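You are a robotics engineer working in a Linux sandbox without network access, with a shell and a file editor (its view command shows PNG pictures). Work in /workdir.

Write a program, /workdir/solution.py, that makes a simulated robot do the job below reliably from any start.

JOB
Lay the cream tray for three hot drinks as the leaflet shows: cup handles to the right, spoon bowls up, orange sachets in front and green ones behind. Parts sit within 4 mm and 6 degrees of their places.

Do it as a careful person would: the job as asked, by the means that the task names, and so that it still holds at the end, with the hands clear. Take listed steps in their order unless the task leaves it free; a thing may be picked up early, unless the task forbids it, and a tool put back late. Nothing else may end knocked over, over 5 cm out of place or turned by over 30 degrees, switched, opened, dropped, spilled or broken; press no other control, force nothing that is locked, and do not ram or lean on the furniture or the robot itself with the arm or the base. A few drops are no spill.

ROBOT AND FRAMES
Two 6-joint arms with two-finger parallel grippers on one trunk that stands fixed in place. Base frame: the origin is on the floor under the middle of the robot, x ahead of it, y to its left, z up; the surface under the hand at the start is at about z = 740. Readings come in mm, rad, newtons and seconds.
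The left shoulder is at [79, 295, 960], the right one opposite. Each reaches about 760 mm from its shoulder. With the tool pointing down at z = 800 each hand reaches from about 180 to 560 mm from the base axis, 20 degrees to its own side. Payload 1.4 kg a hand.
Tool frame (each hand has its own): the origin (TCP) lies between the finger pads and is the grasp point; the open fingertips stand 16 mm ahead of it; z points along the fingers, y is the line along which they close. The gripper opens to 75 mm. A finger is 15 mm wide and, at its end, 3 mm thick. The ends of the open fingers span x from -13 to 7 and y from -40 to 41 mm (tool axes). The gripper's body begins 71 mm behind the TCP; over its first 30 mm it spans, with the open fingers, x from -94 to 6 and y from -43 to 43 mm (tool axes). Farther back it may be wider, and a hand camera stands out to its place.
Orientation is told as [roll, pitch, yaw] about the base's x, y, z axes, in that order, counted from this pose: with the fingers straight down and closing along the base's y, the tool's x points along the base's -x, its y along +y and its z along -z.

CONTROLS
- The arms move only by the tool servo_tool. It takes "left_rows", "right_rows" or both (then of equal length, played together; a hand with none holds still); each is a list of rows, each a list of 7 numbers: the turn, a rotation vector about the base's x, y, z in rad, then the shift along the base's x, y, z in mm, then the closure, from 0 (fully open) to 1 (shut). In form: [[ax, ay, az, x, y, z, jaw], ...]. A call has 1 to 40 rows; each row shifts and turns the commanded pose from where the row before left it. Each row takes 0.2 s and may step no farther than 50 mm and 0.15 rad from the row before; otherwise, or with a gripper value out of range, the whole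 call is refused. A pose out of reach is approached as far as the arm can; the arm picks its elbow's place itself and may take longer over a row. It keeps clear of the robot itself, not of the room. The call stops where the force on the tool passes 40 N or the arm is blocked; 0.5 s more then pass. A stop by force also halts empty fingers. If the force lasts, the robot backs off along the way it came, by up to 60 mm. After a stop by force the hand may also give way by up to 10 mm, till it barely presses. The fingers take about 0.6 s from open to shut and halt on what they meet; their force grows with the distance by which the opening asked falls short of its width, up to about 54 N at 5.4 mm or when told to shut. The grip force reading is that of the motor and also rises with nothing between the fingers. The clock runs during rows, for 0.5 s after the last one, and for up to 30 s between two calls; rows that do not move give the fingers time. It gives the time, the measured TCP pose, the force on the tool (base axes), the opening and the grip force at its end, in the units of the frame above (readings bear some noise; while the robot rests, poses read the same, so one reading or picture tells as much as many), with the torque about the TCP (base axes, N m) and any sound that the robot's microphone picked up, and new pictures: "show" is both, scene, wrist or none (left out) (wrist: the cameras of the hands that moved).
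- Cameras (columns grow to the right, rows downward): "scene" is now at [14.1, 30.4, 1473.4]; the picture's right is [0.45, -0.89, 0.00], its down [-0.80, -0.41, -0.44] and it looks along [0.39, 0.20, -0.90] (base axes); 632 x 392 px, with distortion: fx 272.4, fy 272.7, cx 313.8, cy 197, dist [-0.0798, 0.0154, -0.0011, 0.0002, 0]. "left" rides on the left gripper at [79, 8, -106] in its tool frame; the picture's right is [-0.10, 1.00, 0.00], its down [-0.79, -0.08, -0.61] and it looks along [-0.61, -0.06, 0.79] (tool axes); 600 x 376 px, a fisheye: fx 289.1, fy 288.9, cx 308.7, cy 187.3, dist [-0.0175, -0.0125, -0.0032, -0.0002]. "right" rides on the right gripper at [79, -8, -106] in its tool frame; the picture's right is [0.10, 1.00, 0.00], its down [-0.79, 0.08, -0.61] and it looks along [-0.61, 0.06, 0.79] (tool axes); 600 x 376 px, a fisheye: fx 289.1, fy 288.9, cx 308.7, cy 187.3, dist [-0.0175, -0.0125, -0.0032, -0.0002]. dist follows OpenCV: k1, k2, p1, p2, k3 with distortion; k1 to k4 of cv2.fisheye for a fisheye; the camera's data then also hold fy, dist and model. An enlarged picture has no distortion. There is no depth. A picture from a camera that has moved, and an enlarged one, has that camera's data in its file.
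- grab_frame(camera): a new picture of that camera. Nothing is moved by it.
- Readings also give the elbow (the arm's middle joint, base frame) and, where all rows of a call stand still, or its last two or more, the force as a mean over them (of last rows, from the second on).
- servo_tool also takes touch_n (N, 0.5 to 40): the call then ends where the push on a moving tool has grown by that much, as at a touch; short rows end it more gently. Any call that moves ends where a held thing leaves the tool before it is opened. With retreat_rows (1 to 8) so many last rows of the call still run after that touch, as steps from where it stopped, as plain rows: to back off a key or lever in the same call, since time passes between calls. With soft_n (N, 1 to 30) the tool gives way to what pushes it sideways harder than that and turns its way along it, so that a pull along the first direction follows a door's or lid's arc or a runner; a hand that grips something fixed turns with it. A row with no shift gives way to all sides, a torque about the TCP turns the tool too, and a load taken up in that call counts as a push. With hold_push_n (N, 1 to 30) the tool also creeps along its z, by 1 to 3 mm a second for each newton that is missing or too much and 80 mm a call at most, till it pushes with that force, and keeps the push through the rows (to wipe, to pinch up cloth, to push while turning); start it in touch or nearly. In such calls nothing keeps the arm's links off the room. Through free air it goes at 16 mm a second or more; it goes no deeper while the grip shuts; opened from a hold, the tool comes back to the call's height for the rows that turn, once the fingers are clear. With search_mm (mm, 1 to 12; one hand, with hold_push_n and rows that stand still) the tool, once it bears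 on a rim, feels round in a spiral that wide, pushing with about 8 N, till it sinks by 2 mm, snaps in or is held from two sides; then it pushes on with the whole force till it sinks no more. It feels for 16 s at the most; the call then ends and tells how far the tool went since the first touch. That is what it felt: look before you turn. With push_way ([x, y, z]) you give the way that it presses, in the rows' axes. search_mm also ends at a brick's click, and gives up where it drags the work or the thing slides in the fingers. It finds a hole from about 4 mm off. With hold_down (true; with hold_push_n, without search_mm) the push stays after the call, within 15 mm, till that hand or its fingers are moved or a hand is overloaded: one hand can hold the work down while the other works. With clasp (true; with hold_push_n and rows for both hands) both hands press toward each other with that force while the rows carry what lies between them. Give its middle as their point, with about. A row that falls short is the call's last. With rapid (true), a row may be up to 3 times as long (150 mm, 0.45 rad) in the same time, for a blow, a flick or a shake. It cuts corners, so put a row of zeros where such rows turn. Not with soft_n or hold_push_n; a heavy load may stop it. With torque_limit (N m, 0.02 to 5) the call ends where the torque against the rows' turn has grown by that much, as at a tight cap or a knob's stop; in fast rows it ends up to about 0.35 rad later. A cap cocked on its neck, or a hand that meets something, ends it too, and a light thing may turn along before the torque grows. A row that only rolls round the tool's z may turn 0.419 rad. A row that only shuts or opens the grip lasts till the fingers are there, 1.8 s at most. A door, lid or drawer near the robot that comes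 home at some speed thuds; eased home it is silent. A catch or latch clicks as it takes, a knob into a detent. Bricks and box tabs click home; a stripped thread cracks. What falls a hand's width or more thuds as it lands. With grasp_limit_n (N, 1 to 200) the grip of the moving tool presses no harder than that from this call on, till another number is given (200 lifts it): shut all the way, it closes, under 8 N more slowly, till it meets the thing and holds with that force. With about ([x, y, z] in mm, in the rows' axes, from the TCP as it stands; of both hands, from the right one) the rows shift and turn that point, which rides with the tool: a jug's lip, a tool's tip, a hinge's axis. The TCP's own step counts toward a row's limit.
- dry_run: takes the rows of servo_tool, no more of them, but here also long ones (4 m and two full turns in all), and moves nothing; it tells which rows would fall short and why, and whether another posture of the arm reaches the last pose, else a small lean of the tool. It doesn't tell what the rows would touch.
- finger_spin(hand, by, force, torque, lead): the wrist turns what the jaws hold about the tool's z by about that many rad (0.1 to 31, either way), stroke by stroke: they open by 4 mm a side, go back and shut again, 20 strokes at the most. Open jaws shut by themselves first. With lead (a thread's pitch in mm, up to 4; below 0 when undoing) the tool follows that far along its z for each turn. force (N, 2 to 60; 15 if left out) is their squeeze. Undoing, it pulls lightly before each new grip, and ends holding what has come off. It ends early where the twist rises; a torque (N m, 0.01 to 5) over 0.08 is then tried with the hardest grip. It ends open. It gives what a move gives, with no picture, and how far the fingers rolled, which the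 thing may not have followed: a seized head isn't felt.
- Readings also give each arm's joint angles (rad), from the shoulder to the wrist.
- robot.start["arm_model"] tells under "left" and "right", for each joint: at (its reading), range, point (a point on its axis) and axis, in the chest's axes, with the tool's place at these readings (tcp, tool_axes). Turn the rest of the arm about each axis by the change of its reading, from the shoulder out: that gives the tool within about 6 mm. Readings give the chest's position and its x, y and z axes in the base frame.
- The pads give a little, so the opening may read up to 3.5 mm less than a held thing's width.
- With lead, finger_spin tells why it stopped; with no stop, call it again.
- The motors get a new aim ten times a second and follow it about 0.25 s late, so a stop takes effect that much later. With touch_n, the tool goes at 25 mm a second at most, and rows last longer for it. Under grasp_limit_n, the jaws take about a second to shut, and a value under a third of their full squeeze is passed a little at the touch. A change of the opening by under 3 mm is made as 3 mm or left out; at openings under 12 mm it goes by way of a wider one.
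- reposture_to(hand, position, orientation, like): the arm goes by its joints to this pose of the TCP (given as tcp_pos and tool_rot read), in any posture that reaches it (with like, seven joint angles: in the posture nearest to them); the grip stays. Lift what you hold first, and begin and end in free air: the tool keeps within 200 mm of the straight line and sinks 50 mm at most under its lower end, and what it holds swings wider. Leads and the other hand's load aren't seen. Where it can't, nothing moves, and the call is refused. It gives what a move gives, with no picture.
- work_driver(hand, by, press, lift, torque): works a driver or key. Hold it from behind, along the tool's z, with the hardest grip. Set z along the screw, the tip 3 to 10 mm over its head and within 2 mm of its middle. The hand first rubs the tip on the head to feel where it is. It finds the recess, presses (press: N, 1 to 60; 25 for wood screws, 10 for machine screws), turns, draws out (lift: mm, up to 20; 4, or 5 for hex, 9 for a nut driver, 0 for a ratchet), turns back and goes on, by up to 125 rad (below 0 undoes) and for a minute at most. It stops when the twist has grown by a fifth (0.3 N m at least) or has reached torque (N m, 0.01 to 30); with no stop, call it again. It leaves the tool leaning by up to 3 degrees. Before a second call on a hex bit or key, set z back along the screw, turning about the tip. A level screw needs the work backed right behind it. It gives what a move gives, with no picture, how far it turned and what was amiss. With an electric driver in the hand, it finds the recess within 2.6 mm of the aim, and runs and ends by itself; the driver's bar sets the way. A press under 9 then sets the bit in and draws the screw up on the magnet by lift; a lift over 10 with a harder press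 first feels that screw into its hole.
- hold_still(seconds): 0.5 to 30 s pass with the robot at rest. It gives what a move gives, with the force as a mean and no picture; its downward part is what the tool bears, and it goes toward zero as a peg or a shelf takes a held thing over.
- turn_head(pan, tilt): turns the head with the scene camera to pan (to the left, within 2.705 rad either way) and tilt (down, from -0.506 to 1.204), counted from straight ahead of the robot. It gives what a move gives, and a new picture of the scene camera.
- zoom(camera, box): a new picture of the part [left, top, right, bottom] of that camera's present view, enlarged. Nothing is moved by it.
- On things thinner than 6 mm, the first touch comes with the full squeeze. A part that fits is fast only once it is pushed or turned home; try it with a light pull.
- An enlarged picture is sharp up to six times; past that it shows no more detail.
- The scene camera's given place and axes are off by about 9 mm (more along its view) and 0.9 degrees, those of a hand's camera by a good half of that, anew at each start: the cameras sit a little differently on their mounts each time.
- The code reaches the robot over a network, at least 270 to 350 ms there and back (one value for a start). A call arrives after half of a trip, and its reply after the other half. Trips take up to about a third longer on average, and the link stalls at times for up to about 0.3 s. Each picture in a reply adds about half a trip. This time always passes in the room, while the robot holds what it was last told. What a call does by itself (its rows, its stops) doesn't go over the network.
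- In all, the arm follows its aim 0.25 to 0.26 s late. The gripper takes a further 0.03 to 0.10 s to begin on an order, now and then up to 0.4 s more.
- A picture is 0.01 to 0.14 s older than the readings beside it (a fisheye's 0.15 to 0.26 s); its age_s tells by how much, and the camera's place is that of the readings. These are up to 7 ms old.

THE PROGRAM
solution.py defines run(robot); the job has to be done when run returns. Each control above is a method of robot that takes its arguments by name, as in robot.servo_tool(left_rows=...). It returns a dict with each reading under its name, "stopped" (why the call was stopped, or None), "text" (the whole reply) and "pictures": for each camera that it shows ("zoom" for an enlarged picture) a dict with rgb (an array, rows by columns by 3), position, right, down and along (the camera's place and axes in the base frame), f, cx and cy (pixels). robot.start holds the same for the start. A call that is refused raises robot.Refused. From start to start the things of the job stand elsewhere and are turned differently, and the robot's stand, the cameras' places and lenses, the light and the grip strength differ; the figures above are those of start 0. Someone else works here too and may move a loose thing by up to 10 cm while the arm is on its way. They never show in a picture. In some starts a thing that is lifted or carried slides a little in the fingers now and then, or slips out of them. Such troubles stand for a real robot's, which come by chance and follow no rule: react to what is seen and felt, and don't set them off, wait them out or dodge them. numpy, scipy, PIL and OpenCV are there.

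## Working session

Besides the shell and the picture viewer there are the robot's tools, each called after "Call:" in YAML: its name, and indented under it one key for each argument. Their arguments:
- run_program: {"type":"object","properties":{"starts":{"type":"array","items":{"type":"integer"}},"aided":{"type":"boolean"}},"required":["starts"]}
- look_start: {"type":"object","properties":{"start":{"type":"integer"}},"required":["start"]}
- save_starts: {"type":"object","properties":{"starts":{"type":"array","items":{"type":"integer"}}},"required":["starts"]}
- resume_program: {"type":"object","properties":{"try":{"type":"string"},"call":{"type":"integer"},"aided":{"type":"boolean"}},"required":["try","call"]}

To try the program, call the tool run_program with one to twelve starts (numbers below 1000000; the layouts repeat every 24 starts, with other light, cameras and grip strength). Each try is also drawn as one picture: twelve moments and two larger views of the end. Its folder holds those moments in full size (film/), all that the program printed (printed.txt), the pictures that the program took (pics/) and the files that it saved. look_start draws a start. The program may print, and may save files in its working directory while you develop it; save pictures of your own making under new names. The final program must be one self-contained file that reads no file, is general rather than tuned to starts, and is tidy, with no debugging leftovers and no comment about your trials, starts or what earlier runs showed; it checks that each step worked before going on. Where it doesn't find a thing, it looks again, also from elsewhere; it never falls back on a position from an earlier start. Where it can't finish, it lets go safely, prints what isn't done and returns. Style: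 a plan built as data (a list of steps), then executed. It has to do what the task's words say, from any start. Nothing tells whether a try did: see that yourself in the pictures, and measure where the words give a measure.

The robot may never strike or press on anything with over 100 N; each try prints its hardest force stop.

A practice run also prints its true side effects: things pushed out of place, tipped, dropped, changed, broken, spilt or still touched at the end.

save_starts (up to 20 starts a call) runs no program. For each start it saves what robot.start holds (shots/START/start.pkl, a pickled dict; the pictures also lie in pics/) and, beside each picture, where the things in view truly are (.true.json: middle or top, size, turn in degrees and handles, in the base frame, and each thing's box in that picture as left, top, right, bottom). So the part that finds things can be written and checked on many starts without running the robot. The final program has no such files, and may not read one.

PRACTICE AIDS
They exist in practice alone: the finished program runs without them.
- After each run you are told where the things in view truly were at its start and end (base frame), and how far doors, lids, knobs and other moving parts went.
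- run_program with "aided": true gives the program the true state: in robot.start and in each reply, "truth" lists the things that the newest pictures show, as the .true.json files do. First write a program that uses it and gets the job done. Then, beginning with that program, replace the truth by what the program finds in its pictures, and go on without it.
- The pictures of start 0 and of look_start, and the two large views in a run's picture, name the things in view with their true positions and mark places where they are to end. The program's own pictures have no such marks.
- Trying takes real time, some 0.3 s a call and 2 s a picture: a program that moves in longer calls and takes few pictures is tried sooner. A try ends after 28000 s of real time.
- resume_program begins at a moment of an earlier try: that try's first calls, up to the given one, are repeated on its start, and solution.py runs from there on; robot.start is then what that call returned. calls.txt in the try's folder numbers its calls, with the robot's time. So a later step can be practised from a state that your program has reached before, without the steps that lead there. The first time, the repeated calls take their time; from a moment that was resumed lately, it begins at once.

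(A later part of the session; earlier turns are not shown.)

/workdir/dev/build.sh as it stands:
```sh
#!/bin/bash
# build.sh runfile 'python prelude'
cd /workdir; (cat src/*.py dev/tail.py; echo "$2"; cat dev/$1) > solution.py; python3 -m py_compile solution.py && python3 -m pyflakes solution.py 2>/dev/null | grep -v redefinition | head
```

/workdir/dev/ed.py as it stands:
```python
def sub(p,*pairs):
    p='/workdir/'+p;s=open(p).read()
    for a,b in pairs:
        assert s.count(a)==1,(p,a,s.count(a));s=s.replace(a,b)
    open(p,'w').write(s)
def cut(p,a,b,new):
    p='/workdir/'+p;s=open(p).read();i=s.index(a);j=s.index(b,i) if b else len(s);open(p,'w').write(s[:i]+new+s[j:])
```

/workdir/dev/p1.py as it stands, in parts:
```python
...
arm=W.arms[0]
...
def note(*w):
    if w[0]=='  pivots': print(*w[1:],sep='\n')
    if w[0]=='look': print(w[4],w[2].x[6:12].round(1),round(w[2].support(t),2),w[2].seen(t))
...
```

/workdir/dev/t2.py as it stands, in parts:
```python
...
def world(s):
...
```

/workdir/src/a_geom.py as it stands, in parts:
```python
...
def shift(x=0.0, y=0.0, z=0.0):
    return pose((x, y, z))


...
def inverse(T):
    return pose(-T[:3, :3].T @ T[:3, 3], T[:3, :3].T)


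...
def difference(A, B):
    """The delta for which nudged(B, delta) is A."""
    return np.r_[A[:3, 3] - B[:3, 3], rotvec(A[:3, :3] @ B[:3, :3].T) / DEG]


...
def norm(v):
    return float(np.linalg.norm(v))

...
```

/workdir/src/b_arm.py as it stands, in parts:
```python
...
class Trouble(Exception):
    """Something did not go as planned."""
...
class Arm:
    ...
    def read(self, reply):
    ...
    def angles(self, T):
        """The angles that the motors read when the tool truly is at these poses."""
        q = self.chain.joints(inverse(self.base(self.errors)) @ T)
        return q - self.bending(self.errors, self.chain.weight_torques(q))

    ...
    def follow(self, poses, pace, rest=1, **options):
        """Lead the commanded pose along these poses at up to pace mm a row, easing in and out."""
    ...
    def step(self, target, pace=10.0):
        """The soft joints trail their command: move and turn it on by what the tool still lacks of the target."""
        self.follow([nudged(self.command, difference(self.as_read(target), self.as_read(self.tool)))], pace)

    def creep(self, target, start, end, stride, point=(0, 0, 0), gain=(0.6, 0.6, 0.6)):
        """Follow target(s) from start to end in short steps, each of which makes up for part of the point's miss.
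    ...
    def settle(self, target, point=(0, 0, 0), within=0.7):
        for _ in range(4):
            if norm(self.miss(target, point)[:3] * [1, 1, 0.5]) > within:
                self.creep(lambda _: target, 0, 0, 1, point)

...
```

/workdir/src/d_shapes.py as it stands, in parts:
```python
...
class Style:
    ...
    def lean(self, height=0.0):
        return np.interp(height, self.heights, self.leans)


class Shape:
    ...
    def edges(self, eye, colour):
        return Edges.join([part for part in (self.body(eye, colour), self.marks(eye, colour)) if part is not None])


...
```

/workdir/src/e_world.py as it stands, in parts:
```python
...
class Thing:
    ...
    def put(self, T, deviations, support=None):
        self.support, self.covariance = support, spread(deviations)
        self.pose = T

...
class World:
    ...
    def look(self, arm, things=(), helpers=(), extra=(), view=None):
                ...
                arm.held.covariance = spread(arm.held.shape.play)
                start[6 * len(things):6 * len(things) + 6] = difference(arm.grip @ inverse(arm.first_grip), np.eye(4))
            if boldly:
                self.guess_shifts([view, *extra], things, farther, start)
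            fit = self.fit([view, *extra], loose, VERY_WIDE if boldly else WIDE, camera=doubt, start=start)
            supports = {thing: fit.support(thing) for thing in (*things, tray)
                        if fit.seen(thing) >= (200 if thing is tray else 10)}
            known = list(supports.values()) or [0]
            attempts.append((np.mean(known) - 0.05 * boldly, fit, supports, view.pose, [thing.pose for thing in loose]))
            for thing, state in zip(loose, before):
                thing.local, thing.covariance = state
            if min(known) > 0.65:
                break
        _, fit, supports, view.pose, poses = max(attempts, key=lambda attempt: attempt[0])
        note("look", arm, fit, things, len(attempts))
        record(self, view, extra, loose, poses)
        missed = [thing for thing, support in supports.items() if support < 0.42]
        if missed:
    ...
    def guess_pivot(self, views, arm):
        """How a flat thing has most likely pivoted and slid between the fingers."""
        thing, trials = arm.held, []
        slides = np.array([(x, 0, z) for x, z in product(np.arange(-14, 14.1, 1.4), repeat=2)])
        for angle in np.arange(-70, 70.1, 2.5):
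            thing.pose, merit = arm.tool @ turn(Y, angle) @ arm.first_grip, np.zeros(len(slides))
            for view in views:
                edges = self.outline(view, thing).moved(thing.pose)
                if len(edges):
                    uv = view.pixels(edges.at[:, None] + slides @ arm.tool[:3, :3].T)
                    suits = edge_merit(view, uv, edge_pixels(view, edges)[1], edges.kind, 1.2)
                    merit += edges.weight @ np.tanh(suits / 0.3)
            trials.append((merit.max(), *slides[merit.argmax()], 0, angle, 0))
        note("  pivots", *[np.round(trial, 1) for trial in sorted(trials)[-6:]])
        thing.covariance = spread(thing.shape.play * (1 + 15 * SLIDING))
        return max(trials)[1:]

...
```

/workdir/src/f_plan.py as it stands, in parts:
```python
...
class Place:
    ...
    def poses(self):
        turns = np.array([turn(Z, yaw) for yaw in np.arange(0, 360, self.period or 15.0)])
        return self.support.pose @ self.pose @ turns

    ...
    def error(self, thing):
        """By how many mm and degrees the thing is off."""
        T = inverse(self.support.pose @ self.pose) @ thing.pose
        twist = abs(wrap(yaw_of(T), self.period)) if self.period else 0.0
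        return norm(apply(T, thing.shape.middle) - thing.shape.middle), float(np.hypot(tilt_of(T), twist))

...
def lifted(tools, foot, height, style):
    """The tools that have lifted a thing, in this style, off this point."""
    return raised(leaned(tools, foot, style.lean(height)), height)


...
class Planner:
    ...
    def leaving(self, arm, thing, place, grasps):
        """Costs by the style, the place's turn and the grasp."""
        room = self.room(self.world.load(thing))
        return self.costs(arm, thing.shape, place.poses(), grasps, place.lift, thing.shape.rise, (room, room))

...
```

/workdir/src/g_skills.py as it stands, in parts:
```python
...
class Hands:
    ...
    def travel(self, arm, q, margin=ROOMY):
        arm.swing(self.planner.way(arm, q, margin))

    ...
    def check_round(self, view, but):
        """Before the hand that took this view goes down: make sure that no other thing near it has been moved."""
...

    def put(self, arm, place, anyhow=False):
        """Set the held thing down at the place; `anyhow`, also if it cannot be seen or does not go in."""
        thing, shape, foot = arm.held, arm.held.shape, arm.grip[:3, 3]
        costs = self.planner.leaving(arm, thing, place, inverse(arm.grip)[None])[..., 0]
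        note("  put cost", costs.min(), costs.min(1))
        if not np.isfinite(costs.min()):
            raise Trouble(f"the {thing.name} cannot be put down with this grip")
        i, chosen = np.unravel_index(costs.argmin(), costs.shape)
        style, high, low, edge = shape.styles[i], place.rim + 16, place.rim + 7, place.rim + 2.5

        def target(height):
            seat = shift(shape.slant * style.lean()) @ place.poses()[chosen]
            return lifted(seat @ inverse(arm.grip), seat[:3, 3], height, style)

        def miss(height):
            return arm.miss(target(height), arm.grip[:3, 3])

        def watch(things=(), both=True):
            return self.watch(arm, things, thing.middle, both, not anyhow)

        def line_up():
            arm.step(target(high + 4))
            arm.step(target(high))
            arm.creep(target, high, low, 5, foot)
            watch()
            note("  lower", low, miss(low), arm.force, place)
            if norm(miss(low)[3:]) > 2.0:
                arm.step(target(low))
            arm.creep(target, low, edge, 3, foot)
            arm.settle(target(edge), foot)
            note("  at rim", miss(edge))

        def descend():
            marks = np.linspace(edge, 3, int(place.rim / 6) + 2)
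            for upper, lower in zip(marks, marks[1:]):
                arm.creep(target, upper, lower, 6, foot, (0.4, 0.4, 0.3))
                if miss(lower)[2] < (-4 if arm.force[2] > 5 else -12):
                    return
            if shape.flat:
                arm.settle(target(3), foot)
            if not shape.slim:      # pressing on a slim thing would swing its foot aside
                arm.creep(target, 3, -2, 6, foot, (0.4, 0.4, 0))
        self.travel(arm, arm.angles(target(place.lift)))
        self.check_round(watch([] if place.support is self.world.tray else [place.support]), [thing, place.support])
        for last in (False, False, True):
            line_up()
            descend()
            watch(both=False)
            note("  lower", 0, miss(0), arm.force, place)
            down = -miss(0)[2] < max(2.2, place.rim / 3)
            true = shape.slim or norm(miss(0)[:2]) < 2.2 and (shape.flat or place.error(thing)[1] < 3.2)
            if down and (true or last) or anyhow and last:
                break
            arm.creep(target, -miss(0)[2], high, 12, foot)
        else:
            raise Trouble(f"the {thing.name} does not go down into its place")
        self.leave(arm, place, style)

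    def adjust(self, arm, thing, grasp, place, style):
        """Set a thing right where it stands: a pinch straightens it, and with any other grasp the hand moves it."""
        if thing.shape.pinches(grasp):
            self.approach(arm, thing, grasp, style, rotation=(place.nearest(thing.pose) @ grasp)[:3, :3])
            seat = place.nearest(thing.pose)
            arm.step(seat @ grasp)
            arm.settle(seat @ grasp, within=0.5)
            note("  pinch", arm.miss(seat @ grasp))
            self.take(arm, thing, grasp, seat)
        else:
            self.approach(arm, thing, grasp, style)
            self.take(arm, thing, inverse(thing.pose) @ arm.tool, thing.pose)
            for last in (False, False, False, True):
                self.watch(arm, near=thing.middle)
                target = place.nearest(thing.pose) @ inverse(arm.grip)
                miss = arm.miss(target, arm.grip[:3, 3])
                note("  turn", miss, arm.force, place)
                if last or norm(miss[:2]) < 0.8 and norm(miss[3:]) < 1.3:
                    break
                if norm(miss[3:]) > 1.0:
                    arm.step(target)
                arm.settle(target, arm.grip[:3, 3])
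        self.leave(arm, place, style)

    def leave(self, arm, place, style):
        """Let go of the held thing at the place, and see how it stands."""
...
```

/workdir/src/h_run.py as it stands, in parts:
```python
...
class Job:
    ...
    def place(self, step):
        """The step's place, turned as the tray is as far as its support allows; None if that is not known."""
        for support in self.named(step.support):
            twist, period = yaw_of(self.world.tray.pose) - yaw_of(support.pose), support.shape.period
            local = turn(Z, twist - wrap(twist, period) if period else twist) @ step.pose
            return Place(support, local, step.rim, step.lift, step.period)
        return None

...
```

```bash
cd /workdir; cat > dev/e.py <<'EOF'
exec(open('ed.py').read())
s=open('/workdir/src/g_skills.py').read()
a=s.index("    def put(self, arm, place, anyhow=False):");b=s.index("    def adjust(self")
new='''    def put(self, arm, place, anyhow=False):
        """Set the held thing down at the place; `anyhow`, also if it cannot be seen or does not go in."""
        for last in (False, False, True):
            style = self.lower(arm, place, last, anyhow)
            if style:
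                return self.leave(arm, place, style)
        raise Trouble(f"the {arm.held.name} does not go down into its place")

    def lower(self, arm, place, last, anyhow):
        """Bring the held thing into the place and return in which style; or stay above it and return None."""
        thing, shape, foot = arm.held, arm.held.shape, arm.grip[:3, 3]
        costs = self.planner.leaving(arm, thing, place, inverse(arm.grip)[None])[..., 0]
        note("  put cost", costs.min(), costs.min(1))
        if not np.isfinite(costs.min()):
            raise Trouble(f"the {thing.name} cannot be put down with this grip")
        i, chosen = np.unravel_index(costs.argmin(), costs.shape)
        style, high, low, edge = shape.styles[i], place.rim + 16, place.rim + 7, place.rim + 2.5

        def target(height):
            seat = shift(shape.slant * style.lean()) @ place.poses()[chosen]
            return lifted(seat @ inverse(arm.grip), seat[:3, 3], height, style)

        def miss(height):
            return arm.miss(target(height), arm.grip[:3, 3])

        def watch(things=(), both=True):
            return self.watch(arm, things, thing.middle, both, not anyhow)

        def has_turned(grip, degrees):
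            note("  turned in hand", norm(difference(arm.grip, grip)[3:]))
            return norm(difference(arm.grip, grip)[3:]) > degrees and not (anyhow and last)

        def line_up():
            if norm(miss(low)[3:]) > 2.0:
                arm.step(target(low))
            arm.creep(target, low, edge, 3, foot)
            arm.settle(target(edge), foot)
            note("  at rim", miss(edge))

        def descend():
            marks = np.linspace(edge, 3, int(place.rim / 6) + 2)
            for upper, lower in zip(marks, marks[1:]):
                arm.creep(target, upper, lower, 6, foot, (0.4, 0.4, 0.3))
                if miss(lower)[2] < (-4 if arm.force[2] > 5 else -12):
                    return
            if shape.flat:
                arm.settle(target(3), foot)
            if not shape.slim:      # pressing on a slim thing would swing its foot aside
                arm.creep(target, 3, -2, 6, foot, (0.4, 0.4, 0))
        grip = arm.grip
        self.travel(arm, arm.angles(target(place.lift)))
        self.check_round(watch([] if place.support is self.world.tray else [place.support]), [thing, place.support])
        if has_turned(grip, 8):
            return None
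        arm.step(target(high + 4))
        arm.step(target(high))
        arm.creep(target, high, low, 5, foot)
        grip = arm.grip
        watch()
        note("  lower", low, miss(low), arm.force, place)
        if has_turned(grip, 5):     # too near the rim to be turned back
            arm.follow([shift(z=place.lift - low) @ arm.command], 10)
        else:
            line_up()
            descend()
            watch(both=False)
            note("  lower", 0, miss(0), arm.force, place)
            down = -miss(0)[2] < max(2.2, place.rim / 3)
            true = shape.flat or norm(miss(0)[:2]) < 2.2 and place.error(thing)[1] < 3.2
            if down and (true or last) or anyhow and last:
                return style
            arm.creep(target, -miss(0)[2], place.lift, 12, foot)
        watch()
        return None

'''
open('/workdir/src/g_skills.py','w').write(s[:a]+new+s[b:])
sub('src/e_world.py',("                    merit += edges.weight @ np.tanh(suits / 0.3)\n","                    merit += edges.weight @ np.tanh(suits / 0.3)\n"),
("""        note("  pivots", *[np.round(trial, 1) for trial in sorted(trials)[-6:]])
""","""        note("  pivot", np.round(max(trials), 1))
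"""),
("""            attempts.append((np.mean(known) - 0.05 * boldly, fit, supports, view.pose, [thing.pose for thing in loose]))
""","""            merit = np.mean(known) - 0.05 * boldly - 0.05 * bool(arm.held and farther)
            attempts.append((merit, fit, supports, view.pose, [thing.pose for thing in loose]))
"""))
EOF
cd dev; python3 e.py; python3 p1.py; grep -n "class Style" -B1 -A14 ../src/*.py | cut -c1-150; grep -n "wall" ../src/d_shapes.py; grep -n "def way" -A52 ../src/f_plan.py
```

```text
[-1.83  0.03 67.93]
1 [-0.  -0.   0.3  0.  -0.  -0. ] 0.88 57.0
[] [-0.03 -0.01  0.33  0.   -0.02 -0.03] 0.2617166042327881
2 [  4.7  -0.    3.5  -0.  -10.1   0. ] 0.86 63.0
[] [  4.63  -0.01   3.82  -0.01 -10.09   0.03] 0.7634828090667725
3 [-4.2 -0.   6.5  0.  27.3  0. ] 0.76 63.0
[] [ 1.71 -0.    7.77  0.01 17.2   0.02] 1.8885347843170166
3 [-5.  -0.   7.8  0.  26.8  0. ] 0.84 68.0
[] [ 0.81  0.    9.15  0.01 16.71  0.03] 1.8263599872589111
../src/d_shapes.py-215-@dataclass
../src/d_shapes.py:216:class Style:
../src/d_shapes.py-217-    """A way of lifting a thing: how far it leans toward the robot at these heights, to spare the arm's reach."""
../src/d_shapes.py-218-    heights: tuple = (0,)
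../src/d_shapes.py-219-    leans: tuple = (0,)
../src/d_shapes.py-220-    cost: float = 0.0
../src/d_shapes.py-221-
../src/d_shapes.py-222-    def lean(self, height=0.0):
../src/d_shapes.py-223-        return np.interp(height, self.heights, self.leans)
../src/d_shapes.py-224-
../src/d_shapes.py-225-
../src/d_shapes.py-226-class Shape:
../src/d_shapes.py-227-    solids = []
../src/d_shapes.py-228-    grasps = []             # tool poses in its frame
../src/d_shapes.py-229-    low_grasps = []         # further ones for when it has fallen over
../src/d_shapes.py-230-    width, breadth = 0.0, 0.0                   # where it is mostly gripped, and right across
176:    """Grasps with one finger on each side of a round wall, which flares outward by so many degrees."""
185:        wall = shift(radius, 0, height) @ turn(Y, flare) @ turn(Z, way)
186:        grasps.append(wall @ shift(-(chord.min() + chord.max()) / 2, 0, -deep - lowest) @ pinch(0, lean))
234:    wall = 0.0              # how far a thing that stands in it has to be lifted at least
463:    width, breadth, slack, squeeze, depth, wall = 5.5, 71.0, 12.5, 25.0, 13.0, 82.0
283:    def way(self, arm, goal, margin=ROOMY):
284-        """Angles through which the arm can swing to these, clear of all; a load goes low, over open ground."""
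285-        gauge = self.gauge(arm, margin)
286-
287-        def clearance(q):
288-            tools = arm.tool_at(q)
289-            return gauge(tools), tools[..., :3, 3]
290-
291-        nodes = np.array([arm.q, goal, *self.waypoints(arm, arm.q), *self.waypoints(arm, goal)])
292-        nodes = np.vstack([nodes[:2], nodes[2:][np.isfinite(strain(nodes[2:]))]])
293-        gaps, places = clearance(nodes)
294-        tolls = (ROOMY - gaps) / 2 + bool(arm.held) * np.maximum(places[:, 2] - places[:2, 2].max(), 0) / 100
295-        keep = (gaps >= min(ROOMY, max(gaps[:2].min() + 5, 10))) | (np.arange(len(nodes)) < 2)
296-        nodes, gaps, tolls = nodes[keep], gaps[keep], tolls[keep]
297-        lengths = cdist(nodes * [1, 1, 1, .5, .5, .3], nodes * [1, 1, 1, .5, .5, .3]) + 0.25
298-        costs = lengths + tolls * (np.arange(len(nodes)) != 1) + (self.exposure(arm, nodes) / 110 if arm.held else 0)
299-
300-        def passable(i, j):
301-            q = nodes[i] + np.linspace(0, 1, int(14 * lengths[i, j]) + 5)[:, None] * (nodes[j] - nodes[i])
302-            gap, at = clearance(q)
303-            ends = [gaps[k] - 2 + 0.12 * np.linalg.norm(at - at[end], axis=1) for k, end in ((i, 0), (j, -1))]
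304-            return (gap >= np.minimum(ROOMY - 2, np.minimum(*ends))).all()
305-
306-        queue, reached = [(0.0, 0.0, [0])], set()
307-        while queue:
308-            _, length, path = heappop(queue)
309-            if path[-1] in reached or len(path) > 1 and not passable(*path[-2:]):
310-                continue
311-            if path[-1] == 1:
312-                note("  way", len(path) - 1, *[self.exposure(arm, nodes[p]).diagonal(1).sum() for p in ([0, 1], path) if arm.held])
313-                return nodes[path[1:]]
314-            reached.add(path[-1])
315-            for j in set(range(len(nodes))) - reached:
316-                further = length + costs[path[-1], j]
317-                heappush(queue, (further + (j != 1) * lengths[j, 1], further, path + [j]))
318-        raise NoWay(f"no free way for the {arm.name} arm")
319-
320-    def exposure(self, arm, nodes):
321-        """For each pair of postures: how far the load goes over other things, or over ground that is hard to reach."""
322-        shares = np.linspace(0, 1, 9)[:, None, None, None]
323-        at = apply(arm.tool_at(nodes[:, None] * (1 - shares) + nodes * shares) @ arm.grip, arm.held.shape.middle)
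324-        probes = np.stack(np.broadcast_arrays(at[..., 0], at[..., 1], MAT + 62, 20), -1)[..., None, :]
325-        crowded = (ROOMY - self.room(self.world.load(arm.held)).clearance(probes)) / 10
326-        remote = (np.hypot(at[..., 0] - 60, np.abs(at[..., 1]) - 300) - 420) / 60
327-        bad = np.clip(np.maximum(crowded, remote), 0, 1)
328-        return (np.linalg.norm(np.diff(at, axis=0), axis=-1) * (bad[1:] + bad[:-1]) / 2).sum(0)
329-
330-    @staticmethod
331:    def waypoints(arm, q):
332-        """Postures above, behind, before and beside this one."""
333-        tool = arm.tool_at(q)
334-        out = unit((tool[:3, 3] - [60, 300 * arm.side, 0]) * [1, 1, 0])
335-        poses = [pose(up * Z - back * out) @ tool for up, back in
336-                 ((25, 0), (50, 0), (90, 0), (140, 0), (40, 30), (80, 50), (130, 70), (180, 120), (110, -60), (0, 50))]
337-        poses += [tool @ shift(z=-back) for back in (40, 90)] + [shift(35) @ tool, shift(60, 0, 60) @ tool]
338-        poses += [shift(*move) @ tool
339-                  for move in ((-80, 0, 10), (-140, 0, 10), (-60, 90, 10), (-60, -90, 10)) if arm.held]
340-        high = [np.r_[q[0] + swerve, middle, q[5]] for swerve in (-0.4, 0, 0.4)
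341-                for middle in ((.25, 1.55, 1.34, 1.57), (.45, 1.25, 1.3, 1.57), (.1, 1.6, .9, q[4]))]
342-        return [*arm.angles(np.array(poses)), *high]
343-
```

```bash
cd /workdir; cat > dev/e.py <<'EOF'
exec(open('ed.py').read())
sub('src/g_skills.py',("""            arm.follow([shift(z=place.lift - low) @ arm.command], 10)
""","""            arm.creep(target, low, place.lift, 26, foot, (0, 0, 0))
"""))
EOF
cd dev; python3 e.py; cd ..; timeout 500 python3 dev/smoke.py 2 2>&1 | tail -5 | cut -c1-300; dev/build.sh r_a.py 'ONLY=("sachet",)'; cat dev/r_a.py
```

```text
2 2 [407 215] 781 [0.71 1.44] rsau11l

real_run = run
def run(robot):
    global make_plan
    DEV["log"] = open("log.txt", "w", buffering=1)
    if "ONLY" in globals():
        full = make_plan(); make_plan = lambda: [s for s in full if any(w in s.name for w in ONLY)][:globals().get("FIRST")]
    try:
        real_run(Spy(robot))
    except Exception:
        traceback.print_exc(file=DEV["log"]); print("CRASH", traceback.format_exc()[-400:])
    print("; ".join(DEV["out"]), "calls", DEV["calls"], "clock", DEV["clock"])
```

Call:
run_program:
  starts: [211]
  aided: true

```text
start 211: the program ran to its end; ended at 1268 s after 679 calls; force stops 0; side effects: none; picture: runs/044_start211/film.png
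truly, at the start (base frame, mm): cream guest tray middle [469.0, 240.0, 768.0], turned -89.0 degrees; red saucer middle [480.0, 780.0, 750.0], turned -91.0 degrees; red cup middle [417.0, -25.0, 775.0], turned 61.0 degrees; green saucer middle [502.0, 512.0, 759.0], turned 92.0 degrees; green cup middle [319.0, -149.0, 775.0], turned -14.0 degrees; blue saucer middle [311.0, 524.0, 759.0], turned -89.0 degrees; blue cup middle [318.0, -31.0, 775.0], turned 11.0 degrees; small mesh holder middle [700.0, 599.0, 776.0], turned -66.0 degrees; little spoon middle [496.0, -191.0, 814.0], turned -89.0 degrees; little spoon middle [538.0, -191.0, 814.0], turned -89.0 degrees; little spoon middle [580.0, -191.0, 814.0], turned -89.0 degrees; green sachet middle [550.0, -106.0, 794.0], turned -89.0 degrees; green sachet middle [522.0, -36.0, 794.0], turned -89.0 degrees; purple sachet middle [576.0, -36.0, 794.0], turned -89.0 degrees; purple sachet middle [523.0, -106.0, 794.0], turned -89.0 degrees; orange sachet middle [577.0, -106.0, 794.0], turned -89.0 degrees
truly, at the end (base frame, mm): cream guest tray middle [468.0, 240.0, 768.0], turned -89.0 degrees; red saucer middle [480.0, 780.0, 750.0], turned -91.0 degrees; red cup middle [391.0, -79.0, 775.0], turned 61.0 degrees; green saucer middle [502.0, 512.0, 759.0], turned 92.0 degrees; green cup middle [319.0, -149.0, 775.0], turned -14.0 degrees; blue saucer middle [311.0, 524.0, 759.0], turned -89.0 degrees; blue cup middle [318.0, -31.0, 775.0], turned 11.0 degrees; small mesh holder middle [700.0, 599.0, 776.0], turned -66.0 degrees; little spoon middle [496.0, -191.0, 814.0], turned -89.0 degrees; little spoon middle [538.0, -191.0, 814.0], turned -89.0 degrees; little spoon middle [580.0, -191.0, 814.0],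 turned -89.0 degrees; green sachet middle [567.0, 298.0, 795.0], turned -89.0 degrees; green sachet middle [565.0, 227.0, 795.0], turned -89.0 degrees; purple sachet middle [537.0, 297.0, 795.0], turned -89.0 degrees; purple sachet middle [538.0, 227.0, 795.0], turned -89.0 degrees; orange sachet middle [513.0, 297.0, 795.0], turned -89.0 degrees
gsac 3.1/3.8; gsac 2.9/3.7; psac 2.7/3.2; osac 3.2/3.5; osac 1.1/1.1; gsac 0.5/0.6; gsac 0.4/0.2; psac 1.0/1.0; psac 1.9/2.2; osac 0.9/0.8; osac 0.3/0.9; <MOVED red cup >; <FOUND red cup True> calls 679 clock 1259.8
```

```bash
cd /workdir; grep -E "=====|route|lower 0|turned in|pivot|placed|TROUBLE|measure" runs/044_start211/log.txt | cut -c1-170 | awk '!/turned in hand/ || $4>2'
```

```text
===== green sachet 1 call 48 clock 115.3 cpu 30
route green sachet 11.3 left True False
  lower 0 [-0.6  0.5 -0.3  0.4  2.0  0.3] [-1.8 -0.4  0.1]
placed green sachet 3.1/3.8 mine 96.2 -14.2 45.5 -0.0 3.8 TRUE 96.8 -14.7 46.0 0.0 5.0
measure L018 green sachet 0.98/53 mine 96.3 -14.3 45.5 -0.0 4.1 TRUE 96.8 -14.7 46.0 0.0 5.0
===== green sachet 2 call 109 clock 227.9 cpu 37
route green sachet 6.2 left True A
placed green sachet 2.9/3.7 mine 96.4 -14.3 45.5 0.1 3.6 TRUE 96.8 -14.7 46.0 0.0 5.0
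measure L023 green sachet 0.98/53 mine 96.5 -14.3 45.5 -0.1 3.9 TRUE 96.8 -14.7 46.0 0.0 5.0
===== purple sachet 1 call 146 clock 294.1 cpu 39
route purple sachet 16.6 left True False
  lower 0 [-0.5  0.5 -0.8 -0.2  1.8  0.3] [-2.3 -0.4  0.1]
placed purple sachet 2.7/3.2 mine 69.6 -13.8 45.5 -0.1 3.2 TRUE 69.8 -14.2 46.0 0.0 4.0
measure L032 purple sachet 0.92/53 mine 69.5 -13.9 45.5 0.2 3.4 TRUE 69.8 -14.2 46.0 0.0 4.0
===== orange sachet 1 call 210 clock 411.8 cpu 46
route orange sachet 15.7 left True False
  lower 0 [-0.8  0.1 -1.0  0.5  1.7  0.4] [-1.7 -1.0  1.0]
placed orange sachet 3.2/3.5 mine 42.3 -13.2 45.5 0.7 3.4 TRUE 91.0 -344.6 45.0 -1.0 0.0
measure L041 orange sachet 0.90/52 mine 42.2 -13.1 45.5 0.1 3.6 TRUE 91.0 -344.6 45.0 -1.0 0.0
===== orange sachet 2 call 274 clock 530.1 cpu 54
route orange sachet 5.5 left True A
placed orange sachet 1.1/1.1 mine 46.0 -13.2 45.6 0.0 1.1 TRUE 91.0 -344.6 45.0 -1.0 0.0
measure L046 orange sachet 0.94/53 mine 45.8 -12.9 45.6 0.1 1.1 TRUE 91.0 -344.6 45.0 -1.0 0.0
===== green sachet 1 call 307 clock 587.5 cpu 57
route green sachet 21.5 right False False
  lower 0 [-1.1  0.1  0.2 -0.0  0.7  0.6] [-3.2 -1.0  2.8]
placed green sachet 0.5/0.6 mine 41.7 -273.8 44.5 -1.0 0.6 TRUE 39.2 -273.7 45.0 -1.0 0.0
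measure L055 green sachet 0.98/51 mine 41.7 -273.7 44.5 -0.9 0.6 TRUE 39.2 -273.7 45.0 -1.0 0.0
===== green sachet 2 call 363 clock 691.6 cpu 65
route green sachet 11.8 left True False
  lower 0 [-0.4  0.3  0.5  0.6  1.0 -0.1] [-4.0 -0.9  1.3]
placed green sachet 0.4/0.2 mine 99.2 56.4 45.6 0.1 0.2 TRUE 100.0 56.3 46.0 0.0 0.0
measure L064 green sachet 0.92/49 mine 99.1 56.4 45.6 -0.0 0.3 TRUE 100.0 56.3 46.0 0.0 0.0
===== purple sachet 1 call 425 clock 808.1 cpu 73
route purple sachet 24.0 left False False
  lower 0 [-0.7  1.3 -0.4  0.2 -1.2 -0.1] [-0.2  0.7  2.8]
placed purple sachet 1.0/1.0 mine 33.1 -273.0 43.9 -0.6 0.9 TRUE 30.2 -272.6 45.0 -1.0 0.0
measure L073 purple sachet 0.94/52 mine 33.2 -273.1 43.9 -0.5 0.8 TRUE 30.2 -272.6 45.0 -1.0 0.0
===== purple sachet 2 call 483 clock 916.7 cpu 81
route purple sachet 7.6 left True False
  lower 0 [-1.1  0.1 -0.1  1.0  1.3 -0.3] [-2.3 -1.6  3.2]
placed purple sachet 1.9/2.2 mine 70.6 56.9 45.6 1.0 2.0 TRUE 70.0 55.8 46.0 0.0 4.0
measure L082 purple sachet 0.85/47 mine 69.7 56.2 45.5 0.6 2.6 TRUE 70.0 55.8 46.0 0.0 4.0
===== orange sachet 1 call 546 clock 1031.8 cpu 88
route orange sachet 20.8 right False False
  lower 0 [-0.7  0.0 -1.1  0.6 -1.1  0.0] [-2.8 -1.2  4.1]
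placed orange sachet 0.9/0.8 mine 28.6 -273.1 44.2 -1.1 0.8 TRUE 26.2 -272.5 45.0 -2.0 0.0
measure L091 orange sachet 1.00/51 mine 28.7 -273.1 44.2 -1.1 0.8 TRUE 26.2 -272.5 45.0 -2.0 0.0
===== orange sachet 2 call 603 clock 1136.5 cpu 95
route orange sachet 9.3 left True False
  lower 0 [-0.7  0.4 -0.9 -0.1  1.2  0.3] [-2.6 -0.8  0.4]
placed orange sachet 0.3/0.9 mine 45.6 56.0 45.6 0.6 0.7 TRUE 46.0 56.2 46.0 0.0 0.0
measure L100 orange sachet 0.96/53 mine 45.5 56.0 45.6 0.8 0.9 TRUE 46.0 56.2 46.0 0.0 0.0
measure L101 green sachet 0.88/33 mine 96.7 -14.4 45.6 0.1 3.7 TRUE 96.8 -14.7 46.0 0.0 4.0
measure L102 purple sachet 0.91/32 mine 69.9 -13.8 45.5 0.4 3.2 TRUE 69.8 -14.2 46.0 0.0 4.0
measure L103 orange sachet 0.87/53 mine 46.1 -12.8 45.6 1.6 1.7 TRUE 46.0 56.2 46.0 0.0 0.0
measure L104 green sachet 0.97/30 mine 99.0 56.4 45.8 -0.0 0.5 TRUE 100.0 56.3 46.0 0.0 0.0
measure L105 purple sachet 1.00/27 mine 69.4 56.2 45.5 -0.1 2.8 TRUE 70.0 55.8 46.0 0.0 4.0
```

```bash
cd /workdir; for d in runs/04[2-4]_start*; do echo $d $(stat -c %y $d/calls.txt | cut -c12-19) $(wc -l < $d/calls.txt) $(tail -1 $d/calls.txt); done; nproc; python3 dev/tidy.py /workdir/solution.py; wc solution.py; sed -n 1,40p solution.py
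```

```text
runs/042_start200 00:00:00 1379 1379 2671.0 s zoom
runs/042_start202 00:00:00 1207 1207 2643.3 s zoom
runs/042_start205 00:00:00 1871 1871 3619.6 s zoom
runs/042_start207 00:00:00 1314 1314 2492.8 s zoom
runs/043_start209 00:00:00 1571 1571 2867.3 s zoom
runs/043_start211 00:00:00 591 591 1837.9 s zoom
runs/043_start213 00:00:00 1340 1340 2450.2 s zoom
runs/043_start214 00:00:00 1697 1697 3200.7 s zoom
runs/043_start216 00:00:00 1412 1412 2646.6 s zoom
runs/044_start211 00:00:00 679 679 1267.5 s zoom
2
unused ['run', '__len__', '__getitem__', '__lt__', '_']
2802 lines; long: 0
  2801  17550 143556 solution.py
"""Lay the cream tray for three hot drinks as the leaflet shows.

make_plan() lists the steps in the leaflet's order: sachets, holder, spoons, jars, lids, saucers and cups. Job works
through them, always at the first one that the pictures do not show to be done. Every thing has a model of its outline,
which is fitted to the edges in the pictures of the head and of the hands; the same fits tell where the soft arms truly
are. After each move the thing is measured where it stands, and one that has been moved or has slipped is sought anew.
"""
from collections import Counter
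from contextlib import suppress
from dataclasses import dataclass, replace
from functools import cache
from heapq import heappop, heappush
from itertools import product

import cv2
import numpy as np
from scipy.linalg import block_diag
from scipy.ndimage import gaussian_filter1d, maximum_filter
from scipy.spatial.distance import cdist
from scipy.spatial.transform import Rotation
from scipy.stats import siegelslopes


# ------------------------------------------------------------------ geometry
# Poses are 4 x 4 matrices, lengths are in mm.

X, Y, Z = np.eye(3)
DEG = np.pi / 180


def unit(v):
    v = np.asarray(v, float)
    return v / np.maximum(np.linalg.norm(v, axis=-1, keepdims=True), 1e-9)


def pose(position=(0, 0, 0), rotation=None):
    T = np.zeros(np.shape(position)[:-1] + (4, 4)) + np.eye(4)
    T[..., :3, 3] = position
    if rotation is not None:
        T[..., :3, :3] = rotation
```

```bash
cd /workdir; dev/build.sh r_a.py ''
```

```text
(no output)
```

Call:
run_program:
  starts: [217,218,220,228,230,239]

```text
start 217: the program ran to its end; ended at 3365 s after 1790 calls; force stops 0; side effects: none; picture: runs/045_start217/film.png
truly, at the start (base frame, mm): cream guest tray middle [466.0, 186.0, 768.0], turned -90.0 degrees; red saucer middle [413.0, 623.0, 759.0], turned 99.0 degrees; red cup middle [412.0, -79.0, 775.0], turned 60.0 degrees; green saucer middle [531.0, 476.0, 759.0], turned -90.0 degrees; green cup middle [313.0, -202.0, 775.0], turned -15.0 degrees; blue saucer middle [277.0, 480.0, 759.0], turned -3.0 degrees; blue cup middle [313.0, -84.0, 775.0], turned 10.0 degrees; small mesh holder middle [703.0, 495.0, 776.0], turned 71.0 degrees; little spoon middle [490.0, -246.0, 814.0], turned -90.0 degrees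; little spoon middle [532.0, -246.0, 814.0], turned -90.0 degrees; little spoon middle [574.0, -246.0, 814.0], turned -90.0 degrees; green sachet middle [544.0, -161.0, 794.0], turned -90.0 degrees; green sachet middle [517.0, -91.0, 794.0], turned -90.0 degrees; purple sachet middle [571.0, -91.0, 794.0], turned -90.0 degrees; purple sachet middle [517.0, -161.0, 794.0], turned -90.0 degrees; orange sachet middle [571.0, -161.0, 794.0], turned -90.0 degrees
truly, at the end (base frame, mm): cream guest tray middle [466.0, 186.0, 768.0], turned -90.0 degrees; red saucer middle [404.0, 314.0, 763.0], turned 39.0 degrees; red cup middle [406.0, 301.0, 784.0], turned -90.0 degrees; green saucer middle [404.0, 186.0, 763.0], turned -135.0 degrees; green cup middle [404.0, 175.0, 784.0], turned -91.0 degrees; blue saucer middle [404.0, 58.0, 763.0], turned -16.0 degrees; blue cup middle [405.0, 48.0, 784.0], turned -90.0 degrees; small mesh holder middle [538.0, 335.0, 789.0], turned 31.0 degrees; little spoon middle [557.0, 336.0, 818.0], turned -92.0 degrees; little spoon middle [528.0, 318.0, 818.0], turned 153.0 degrees; little spoon middle [529.0, 350.0, 818.0], turned 29.0 degrees; green sachet middle [565.0, 241.0, 795.0], turned -90.0 degrees; green sachet middle [565.0, 171.0, 795.0], turned -90.0 degrees; purple sachet middle [536.0, 242.0, 795.0], turned -90.0 degrees; purple sachet middle [539.0, 172.0, 795.0], turned -90.0 degrees; orange sachet middle [511.0, 242.0, 795.0], turned -89.0 degrees
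gsac 0.6/0.4; psac 0.7/0.9; osac 0.7/0.9; gsac 0.6/0.9; gsac 2.5/2.9; psac 1.1/1.2; psac 2.7/3.1; osac 0.9/1.0; osac 0.2/1.4; hhol 1.0/0.4; sspo 0.5/2.1; sspo 2.2/2.0; sspo 0.5/1.1; sspo 2.8/2.7; sspo 2.3/2.1; sspo 1.6/1.7; hhol 0.8/0.1; sspo 2.9/2.1; sspo 1.8/1.7; wjar 1.4/0.0; <the yellow jar is not where it should be>; <FOUND yellow jar True>; yjar 1.0/0.0; wlid 1.1/0.0; ylid 1.0/0.0; bsau 0.7/0.0; gsau 0.5/0.0; rsau 0.4/0.0; rcup 1.8/0.1; gcup 1.0/0.3; bcup 1.5/0.9 calls 1790 clock 3360.2

start 218: the program ran to its end; ended at 2632 s after 1368 calls; force stops 0; side effects: none; picture: runs/045_start218/film.png
truly, at the start (base frame, mm): cream guest tray middle [420.0, 220.0, 768.0], turned -90.0 degrees; red saucer middle [360.0, 615.0, 759.0], turned -90.0 degrees; red cup middle [366.0, -45.0, 775.0], turned 60.0 degrees; green saucer middle [551.0, 527.0, 759.0], turned -91.0 degrees; green cup middle [279.0, -177.0, 775.0], turned -128.0 degrees; blue saucer middle [265.0, 505.0, 759.0], turned -90.0 degrees; blue cup middle [267.0, -50.0, 775.0], turned 10.0 degrees; small mesh holder middle [494.0, 659.0, 785.0], turned 171.0 degrees; little spoon middle [443.0, -212.0, 814.0], turned -90.0 degrees; little spoon middle [485.0, -212.0, 814.0], turned -90.0 degrees; little spoon middle [527.0, -212.0, 814.0], turned -90.0 degrees; green sachet middle [498.0, -127.0, 794.0], turned -90.0 degrees; green sachet middle [471.0, -57.0, 794.0], turned -90.0 degrees; purple sachet middle [525.0, -57.0, 794.0], turned -90.0 degrees; purple sachet middle [471.0, -127.0, 794.0], turned -90.0 degrees; orange sachet middle [525.0, -127.0, 794.0], turned -90.0 degrees
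truly, at the end (base frame, mm): cream guest tray middle [420.0, 220.0, 768.0], turned -90.0 degrees; red saucer middle [358.0, 348.0, 763.0], turned -180.0 degrees; red cup middle [357.0, 335.0, 784.0], turned -89.0 degrees; green saucer middle [358.0, 219.0, 764.0], turned -151.0 degrees; green cup middle [356.0, 207.0, 784.0], turned -91.0 degrees; blue saucer middle [358.0, 92.0, 763.0], turned -133.0 degrees; blue cup middle [358.0, 82.0, 784.0], turned -89.0 degrees; small mesh holder middle [492.0, 368.0, 789.0], turned 152.0 degrees; little spoon middle [511.0, 369.0, 818.0], turned -88.0 degrees; little spoon middle [483.0, 353.0, 818.0], turned 153.0 degrees; little spoon middle [480.0, 385.0, 818.0], turned 32.0 degrees; green sachet middle [519.0, 276.0, 795.0], turned -89.0 degrees; green sachet middle [519.0, 206.0, 795.0], turned -90.0 degrees; purple sachet middle [492.0, 275.0, 795.0], turned -90.0 degrees; purple sachet middle [492.0, 206.0, 795.0], turned -90.0 degrees; orange sachet middle [465.0, 276.0, 795.0], turned -90.0 degrees
gsac 0.3/0.4; psac 0.2/0.4; osac 0.4/1.1; gsac 0.4/0.5; psac 3.7/4.6; psac 0.3/0.7; osac 0.6/1.0; osac 0.5/1.2; hhol 0.8/1.4; sspo 0.8/2.9; sspo 2.4/2.1; sspo 3.3/2.7; sspo 0.9/1.4; wjar 1.1/0.0; yjar 0.8/0.0; wlid 0.8/0.0; ylid 0.3/0.0; bsau 0.1/0.0; gsau 2.0/0.0; rsau 0.2/0.0; rcup 1.4/0.8; gcup 1.2/0.1; bcup 0.8/0.9 calls 1368 clock 2625.7

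start 220: the program ran to its end; ended at 3477 s after 1740 calls; force stops 0; side effects: none; picture: runs/045_start220/film.png
truly, at the start (base frame, mm): cream guest tray middle [470.0, 170.0, 768.0], turned -90.0 degrees; red saucer middle [479.0, 497.0, 759.0], turned 33.0 degrees; red cup middle [416.0, -95.0, 775.0], turned 60.0 degrees; green saucer middle [650.0, 670.0, 750.0], turned -131.0 degrees; green cup middle [341.0, -207.0, 775.0], turned 0.0 degrees; blue saucer middle [300.0, 469.0, 759.0], turned -69.0 degrees; blue cup middle [317.0, -100.0, 775.0], turned 10.0 degrees; small mesh holder middle [712.0, 491.0, 776.0], turned -28.0 degrees; little spoon middle [493.0, -262.0, 814.0], turned -90.0 degrees; little spoon middle [535.0, -262.0, 814.0], turned -90.0 degrees; little spoon middle [577.0, -262.0, 814.0], turned -90.0 degrees; green sachet middle [548.0, -177.0, 794.0], turned -90.0 degrees; green sachet middle [521.0, -107.0, 794.0], turned -90.0 degrees; purple sachet middle [575.0, -107.0, 794.0], turned -90.0 degrees; purple sachet middle [521.0, -177.0, 794.0], turned -90.0 degrees; orange sachet middle [575.0, -177.0, 794.0], turned -90.0 degrees
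truly, at the end (base frame, mm): cream guest tray middle [470.0, 170.0, 768.0], turned -90.0 degrees; red saucer middle [408.0, 298.0, 763.0], turned 18.0 degrees; red cup middle [408.0, 285.0, 784.0], turned -90.0 degrees; green saucer middle [408.0, 170.0, 763.0], turned 170.0 degrees; green cup middle [407.0, 158.0, 784.0], turned -93.0 degrees; blue saucer middle [408.0, 42.0, 763.0], turned -85.0 degrees; blue cup middle [409.0, 30.0, 784.0], turned -91.0 degrees; small mesh holder middle [542.0, 320.0, 789.0], turned -88.0 degrees; little spoon middle [533.0, 302.0, 818.0], turned 155.0 degrees; little spoon middle [533.0, 334.0, 818.0], turned 32.0 degrees; little spoon middle [561.0, 320.0, 818.0], turned -88.0 degrees; green sachet middle [569.0, 225.0, 795.0], turned -90.0 degrees; green sachet middle [570.0, 156.0, 795.0], turned -90.0 degrees; purple sachet middle [542.0, 226.0, 795.0], turned -90.0 degrees; purple sachet middle [542.0, 156.0, 795.0], turned -90.0 degrees; orange sachet middle [514.0, 226.0, 795.0], turned -90.0 degrees
gsac 0.8/0.9; psac 0.5/1.0; osac 0.6/1.0; gsac 0.8/1.4; gsac 0.6/0.9; psac 0.9/1.1; psac 0.3/0.9; osac 0.9/1.2; osac 0.6/0.8; hhol 1.3/1.5; sspo 2.8/2.3; sspo 0.2/0.5; <the spoon slipped from the left hand>; <FOUND spoon True>; sspo 0.7/2.8; sspo 0.2/0.4; sspo 2.7/2.3; sspo 0.3/0.2; wjar 1.3/0.0; yjar 0.7/0.0; wlid 0.9/0.0; ylid 1.0/0.0; bsau 0.4/0.0; gsau 0.4/0.0; rsau 0.9/0.0; sspo 3.6/3.2; rcup 1.3/0.3; gcup 0.3/2.5; bcup 1.2/1.6 calls 1740 clock 3470.6

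start 228: the program ran to its end; ended at 3036 s after 1675 calls; force stops 0; side effects: none; picture: runs/045_start228/film.png
truly, at the start (base frame, mm): cream guest tray middle [470.0, 170.0, 768.0], turned -90.0 degrees; red saucer middle [432.0, 674.0, 750.0], turned -14.0 degrees; red cup middle [416.0, -95.0, 775.0], turned 60.0 degrees; green saucer middle [708.0, 490.0, 750.0], turned -84.0 degrees; green cup middle [330.0, -225.0, 775.0], turned -36.0 degrees; blue saucer middle [364.0, 454.0, 759.0], turned 68.0 degrees; blue cup middle [317.0, -100.0, 775.0], turned 10.0 degrees; small mesh holder middle [620.0, 695.0, 776.0], turned 16.0 degrees; little spoon middle [493.0, -262.0, 814.0], turned -90.0 degrees; little spoon middle [535.0, -262.0, 814.0], turned -90.0 degrees; little spoon middle [577.0, -262.0, 814.0], turned -90.0 degrees; green sachet middle [548.0, -177.0, 794.0], turned -90.0 degrees; green sachet middle [521.0, -107.0, 794.0], turned -90.0 degrees; purple sachet middle [575.0, -107.0, 794.0], turned -90.0 degrees; purple sachet middle [521.0, -177.0, 794.0], turned -90.0 degrees; orange sachet middle [575.0, -177.0, 794.0], turned -90.0 degrees
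truly, at the end (base frame, mm): cream guest tray middle [470.0, 170.0, 768.0], turned -90.0 degrees; red saucer middle [408.0, 298.0, 763.0], turned -74.0 degrees; red cup middle [408.0, 285.0, 784.0], turned -91.0 degrees; green saucer middle [408.0, 169.0, 763.0], turned -144.0 degrees; green cup middle [407.0, 159.0, 784.0], turned -89.0 degrees; blue saucer middle [408.0, 41.0, 763.0], turned 53.0 degrees; blue cup middle [409.0, 31.0, 784.0], turned -90.0 degrees; small mesh holder middle [542.0, 318.0, 789.0], turned 28.0 degrees; little spoon middle [559.0, 318.0, 818.0], turned -91.0 degrees; little spoon middle [532.0, 302.0, 818.0], turned 148.0 degrees; little spoon middle [533.0, 335.0, 818.0], turned 27.0 degrees; green sachet middle [570.0, 226.0, 795.0], turned -90.0 degrees; green sachet middle [569.0, 156.0, 795.0], turned -90.0 degrees; purple sachet middle [542.0, 224.0, 795.0], turned -90.0 degrees; purple sachet middle [542.0, 156.0, 795.0], turned -90.0 degrees; orange sachet middle [515.0, 226.0, 795.0], turned -90.0 degrees
gsac 0.4/0.6; psac 0.2/0.5; osac 0.2/0.6; gsac 0.9/1.1; gsac 0.7/1.2; psac 0.9/0.9; osac 0.8/1.1; osac 3.8/4.7; osac 0.7/0.9; hhol 1.4/0.3; sspo 2.5/2.7; sspo 0.7/0.9; sspo 4.4/3.7; sspo 0.4/0.4; sspo 2.6/2.1; sspo 1.6/1.5; sspo 2.5/2.7; sspo 0.7/0.4; wjar 0.4/0.0; yjar 1.4/0.0; <the white lid is not where it should be>; <FOUND white lid True>; wlid 0.6/0.0; ylid 1.2/0.0; bsau 0.5/0.0; gsau 0.7/0.0; rsau 0.2/0.0; rcup 1.4/0.8; gcup 1.6/1.1; bcup 1.7/0.4 calls 1675 clock 3031.8

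start 230: the program ran to its end; ended at 3468 s after 1821 calls; force stops 0; side effects: none; picture: runs/045_start230/film.png
truly, at the start (base frame, mm): cream guest tray middle [469.0, 141.0, 768.0], turned -90.0 degrees; red saucer middle [414.0, 591.0, 759.0], turned -174.0 degrees; red cup middle [415.0, -123.0, 775.0], turned 60.0 degrees; green saucer middle [535.0, 431.0, 759.0], turned -90.0 degrees; green cup middle [316.0, -247.0, 775.0], turned -15.0 degrees; blue saucer middle [315.0, 426.0, 759.0], turned -90.0 degrees; blue cup middle [316.0, -129.0, 775.0], turned 10.0 degrees; small mesh holder middle [664.0, 544.0, 776.0], turned 55.0 degrees; little spoon middle [493.0, -291.0, 814.0], turned -90.0 degrees; little spoon middle [535.0, -291.0, 814.0], turned -90.0 degrees; little spoon middle [577.0, -291.0, 814.0], turned -90.0 degrees; green sachet middle [547.0, -206.0, 794.0], turned -90.0 degrees; green sachet middle [520.0, -136.0, 794.0], turned -90.0 degrees; purple sachet middle [574.0, -136.0, 794.0], turned -90.0 degrees; purple sachet middle [520.0, -206.0, 794.0], turned -90.0 degrees; orange sachet middle [574.0, -206.0, 794.0], turned -90.0 degrees
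truly, at the end (base frame, mm): cream guest tray middle [470.0, 141.0, 768.0], turned -90.0 degrees; red saucer middle [408.0, 270.0, 763.0], turned 149.0 degrees; red cup middle [408.0, 257.0, 784.0], turned -91.0 degrees; green saucer middle [407.0, 141.0, 763.0], turned -165.0 degrees; green cup middle [406.0, 130.0, 785.0], turned -89.0 degrees; blue saucer middle [408.0, 13.0, 763.0], turned -105.0 degrees; blue cup middle [407.0, 3.0, 784.0], turned -87.0 degrees; small mesh holder middle [542.0, 290.0, 789.0], turned 31.0 degrees; little spoon middle [531.0, 273.0, 818.0], turned 149.0 degrees; little spoon middle [533.0, 306.0, 818.0], turned 31.0 degrees; little spoon middle [561.0, 291.0, 818.0], turned -90.0 degrees; green sachet middle [569.0, 196.0, 795.0], turned -90.0 degrees; green sachet middle [569.0, 127.0, 795.0], turned -90.0 degrees; purple sachet middle [541.0, 196.0, 795.0], turned -90.0 degrees; purple sachet middle [541.0, 128.0, 795.0], turned -90.0 degrees; orange sachet middle [514.0, 196.0, 795.0], turned -90.0 degrees
gsac 0.5/0.7; psac 0.7/0.6; psac 0.3/0.4; osac 0.3/0.6; gsac 0.4/0.6; gsac 3.0/3.5; psac 1.0/1.0; psac 1.1/1.0; osac 0.8/1.0; osac 1.2/1.3; hhol 0.8/0.5; sspo 1.9/3.7; sspo 0.5/1.2; sspo 2.0/2.5; sspo 2.8/2.2; hhol 1.3/0.5; sspo 0.6/0.6; sspo 2.0/1.8; sspo 1.9/2.1; wjar 1.2/0.0; yjar 0.2/0.0; wlid 0.7/0.0; ylid 1.6/0.0; bsau 0.9/0.0; gsau 0.9/0.0; rsau 0.8/0.0; rcup 0.7/0.8; gcup 0.7/0.8; bcup 1.3/3.2; sspo 1.6/1.4 calls 1821 clock 3453.8

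start 239: the program ran to its end; ended at 2731 s after 1419 calls; force stops 0; side effects: none; picture: runs/045_start239/film.png
truly, at the start (base frame, mm): cream guest tray middle [470.0, 220.0, 768.0], turned -90.0 degrees; red saucer middle [410.0, 615.0, 759.0], turned -90.0 degrees; red cup middle [416.0, -45.0, 775.0], turned 60.0 degrees; green saucer middle [578.0, 554.0, 759.0], turned 57.0 degrees; green cup middle [287.0, -181.0, 775.0], turned -94.0 degrees; blue saucer middle [315.0, 505.0, 759.0], turned -90.0 degrees; blue cup middle [317.0, -50.0, 775.0], turned 10.0 degrees; small mesh holder middle [473.0, 733.0, 776.0], turned -7.0 degrees; little spoon middle [493.0, -212.0, 814.0], turned -90.0 degrees; little spoon middle [535.0, -212.0, 814.0], turned -90.0 degrees; little spoon middle [577.0, -212.0, 814.0], turned -90.0 degrees; green sachet middle [548.0, -127.0, 794.0], turned -90.0 degrees; green sachet middle [521.0, -57.0, 794.0], turned -90.0 degrees; purple sachet middle [575.0, -57.0, 794.0], turned -90.0 degrees; purple sachet middle [521.0, -127.0, 794.0], turned -90.0 degrees; orange sachet middle [575.0, -127.0, 794.0], turned -90.0 degrees
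truly, at the end (base frame, mm): cream guest tray middle [470.0, 220.0, 768.0], turned -90.0 degrees; red saucer middle [409.0, 347.0, 764.0], turned -149.0 degrees; red cup middle [409.0, 335.0, 784.0], turned -89.0 degrees; green saucer middle [408.0, 220.0, 763.0], turned -3.0 degrees; green cup middle [406.0, 208.0, 784.0], turned -91.0 degrees; blue saucer middle [408.0, 92.0, 763.0], turned -104.0 degrees; blue cup middle [406.0, 81.0, 784.0], turned -91.0 degrees; small mesh holder middle [543.0, 368.0, 789.0], turned -90.0 degrees; little spoon middle [562.0, 369.0, 818.0], turned -90.0 degrees; little spoon middle [534.0, 353.0, 818.0], turned 151.0 degrees; little spoon middle [534.0, 385.0, 818.0], turned 30.0 degrees; green sachet middle [570.0, 276.0, 795.0], turned -90.0 degrees; green sachet middle [569.0, 205.0, 795.0], turned -90.0 degrees; purple sachet middle [542.0, 276.0, 795.0], turned -90.0 degrees; purple sachet middle [542.0, 206.0, 795.0], turned -90.0 degrees; orange sachet middle [515.0, 275.0, 795.0], turned -90.0 degrees
gsac 0.4/0.4; psac 0.0/0.6; osac 0.5/0.9; gsac 0.9/0.9; gsac 0.6/0.8; psac 0.3/0.6; osac 1.0/1.0; osac 0.2/1.0; hhol 0.6/1.1; sspo 0.7/1.7; sspo 2.1/2.5; sspo 4.1/3.8; sspo 0.7/1.5; wjar 1.0/0.0; yjar 1.2/0.0; wlid 0.3/0.0; <the yellow lid slipped from the left hand>; <FOUND yellow lid True>; ylid 0.9/0.0; bsau 0.6/0.0; gsau 0.7/0.0; rsau 1.7/0.0; rcup 0.5/0.8; gcup 1.2/0.7; bcup 1.0/0.1 calls 1419 clock 2726.3
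```

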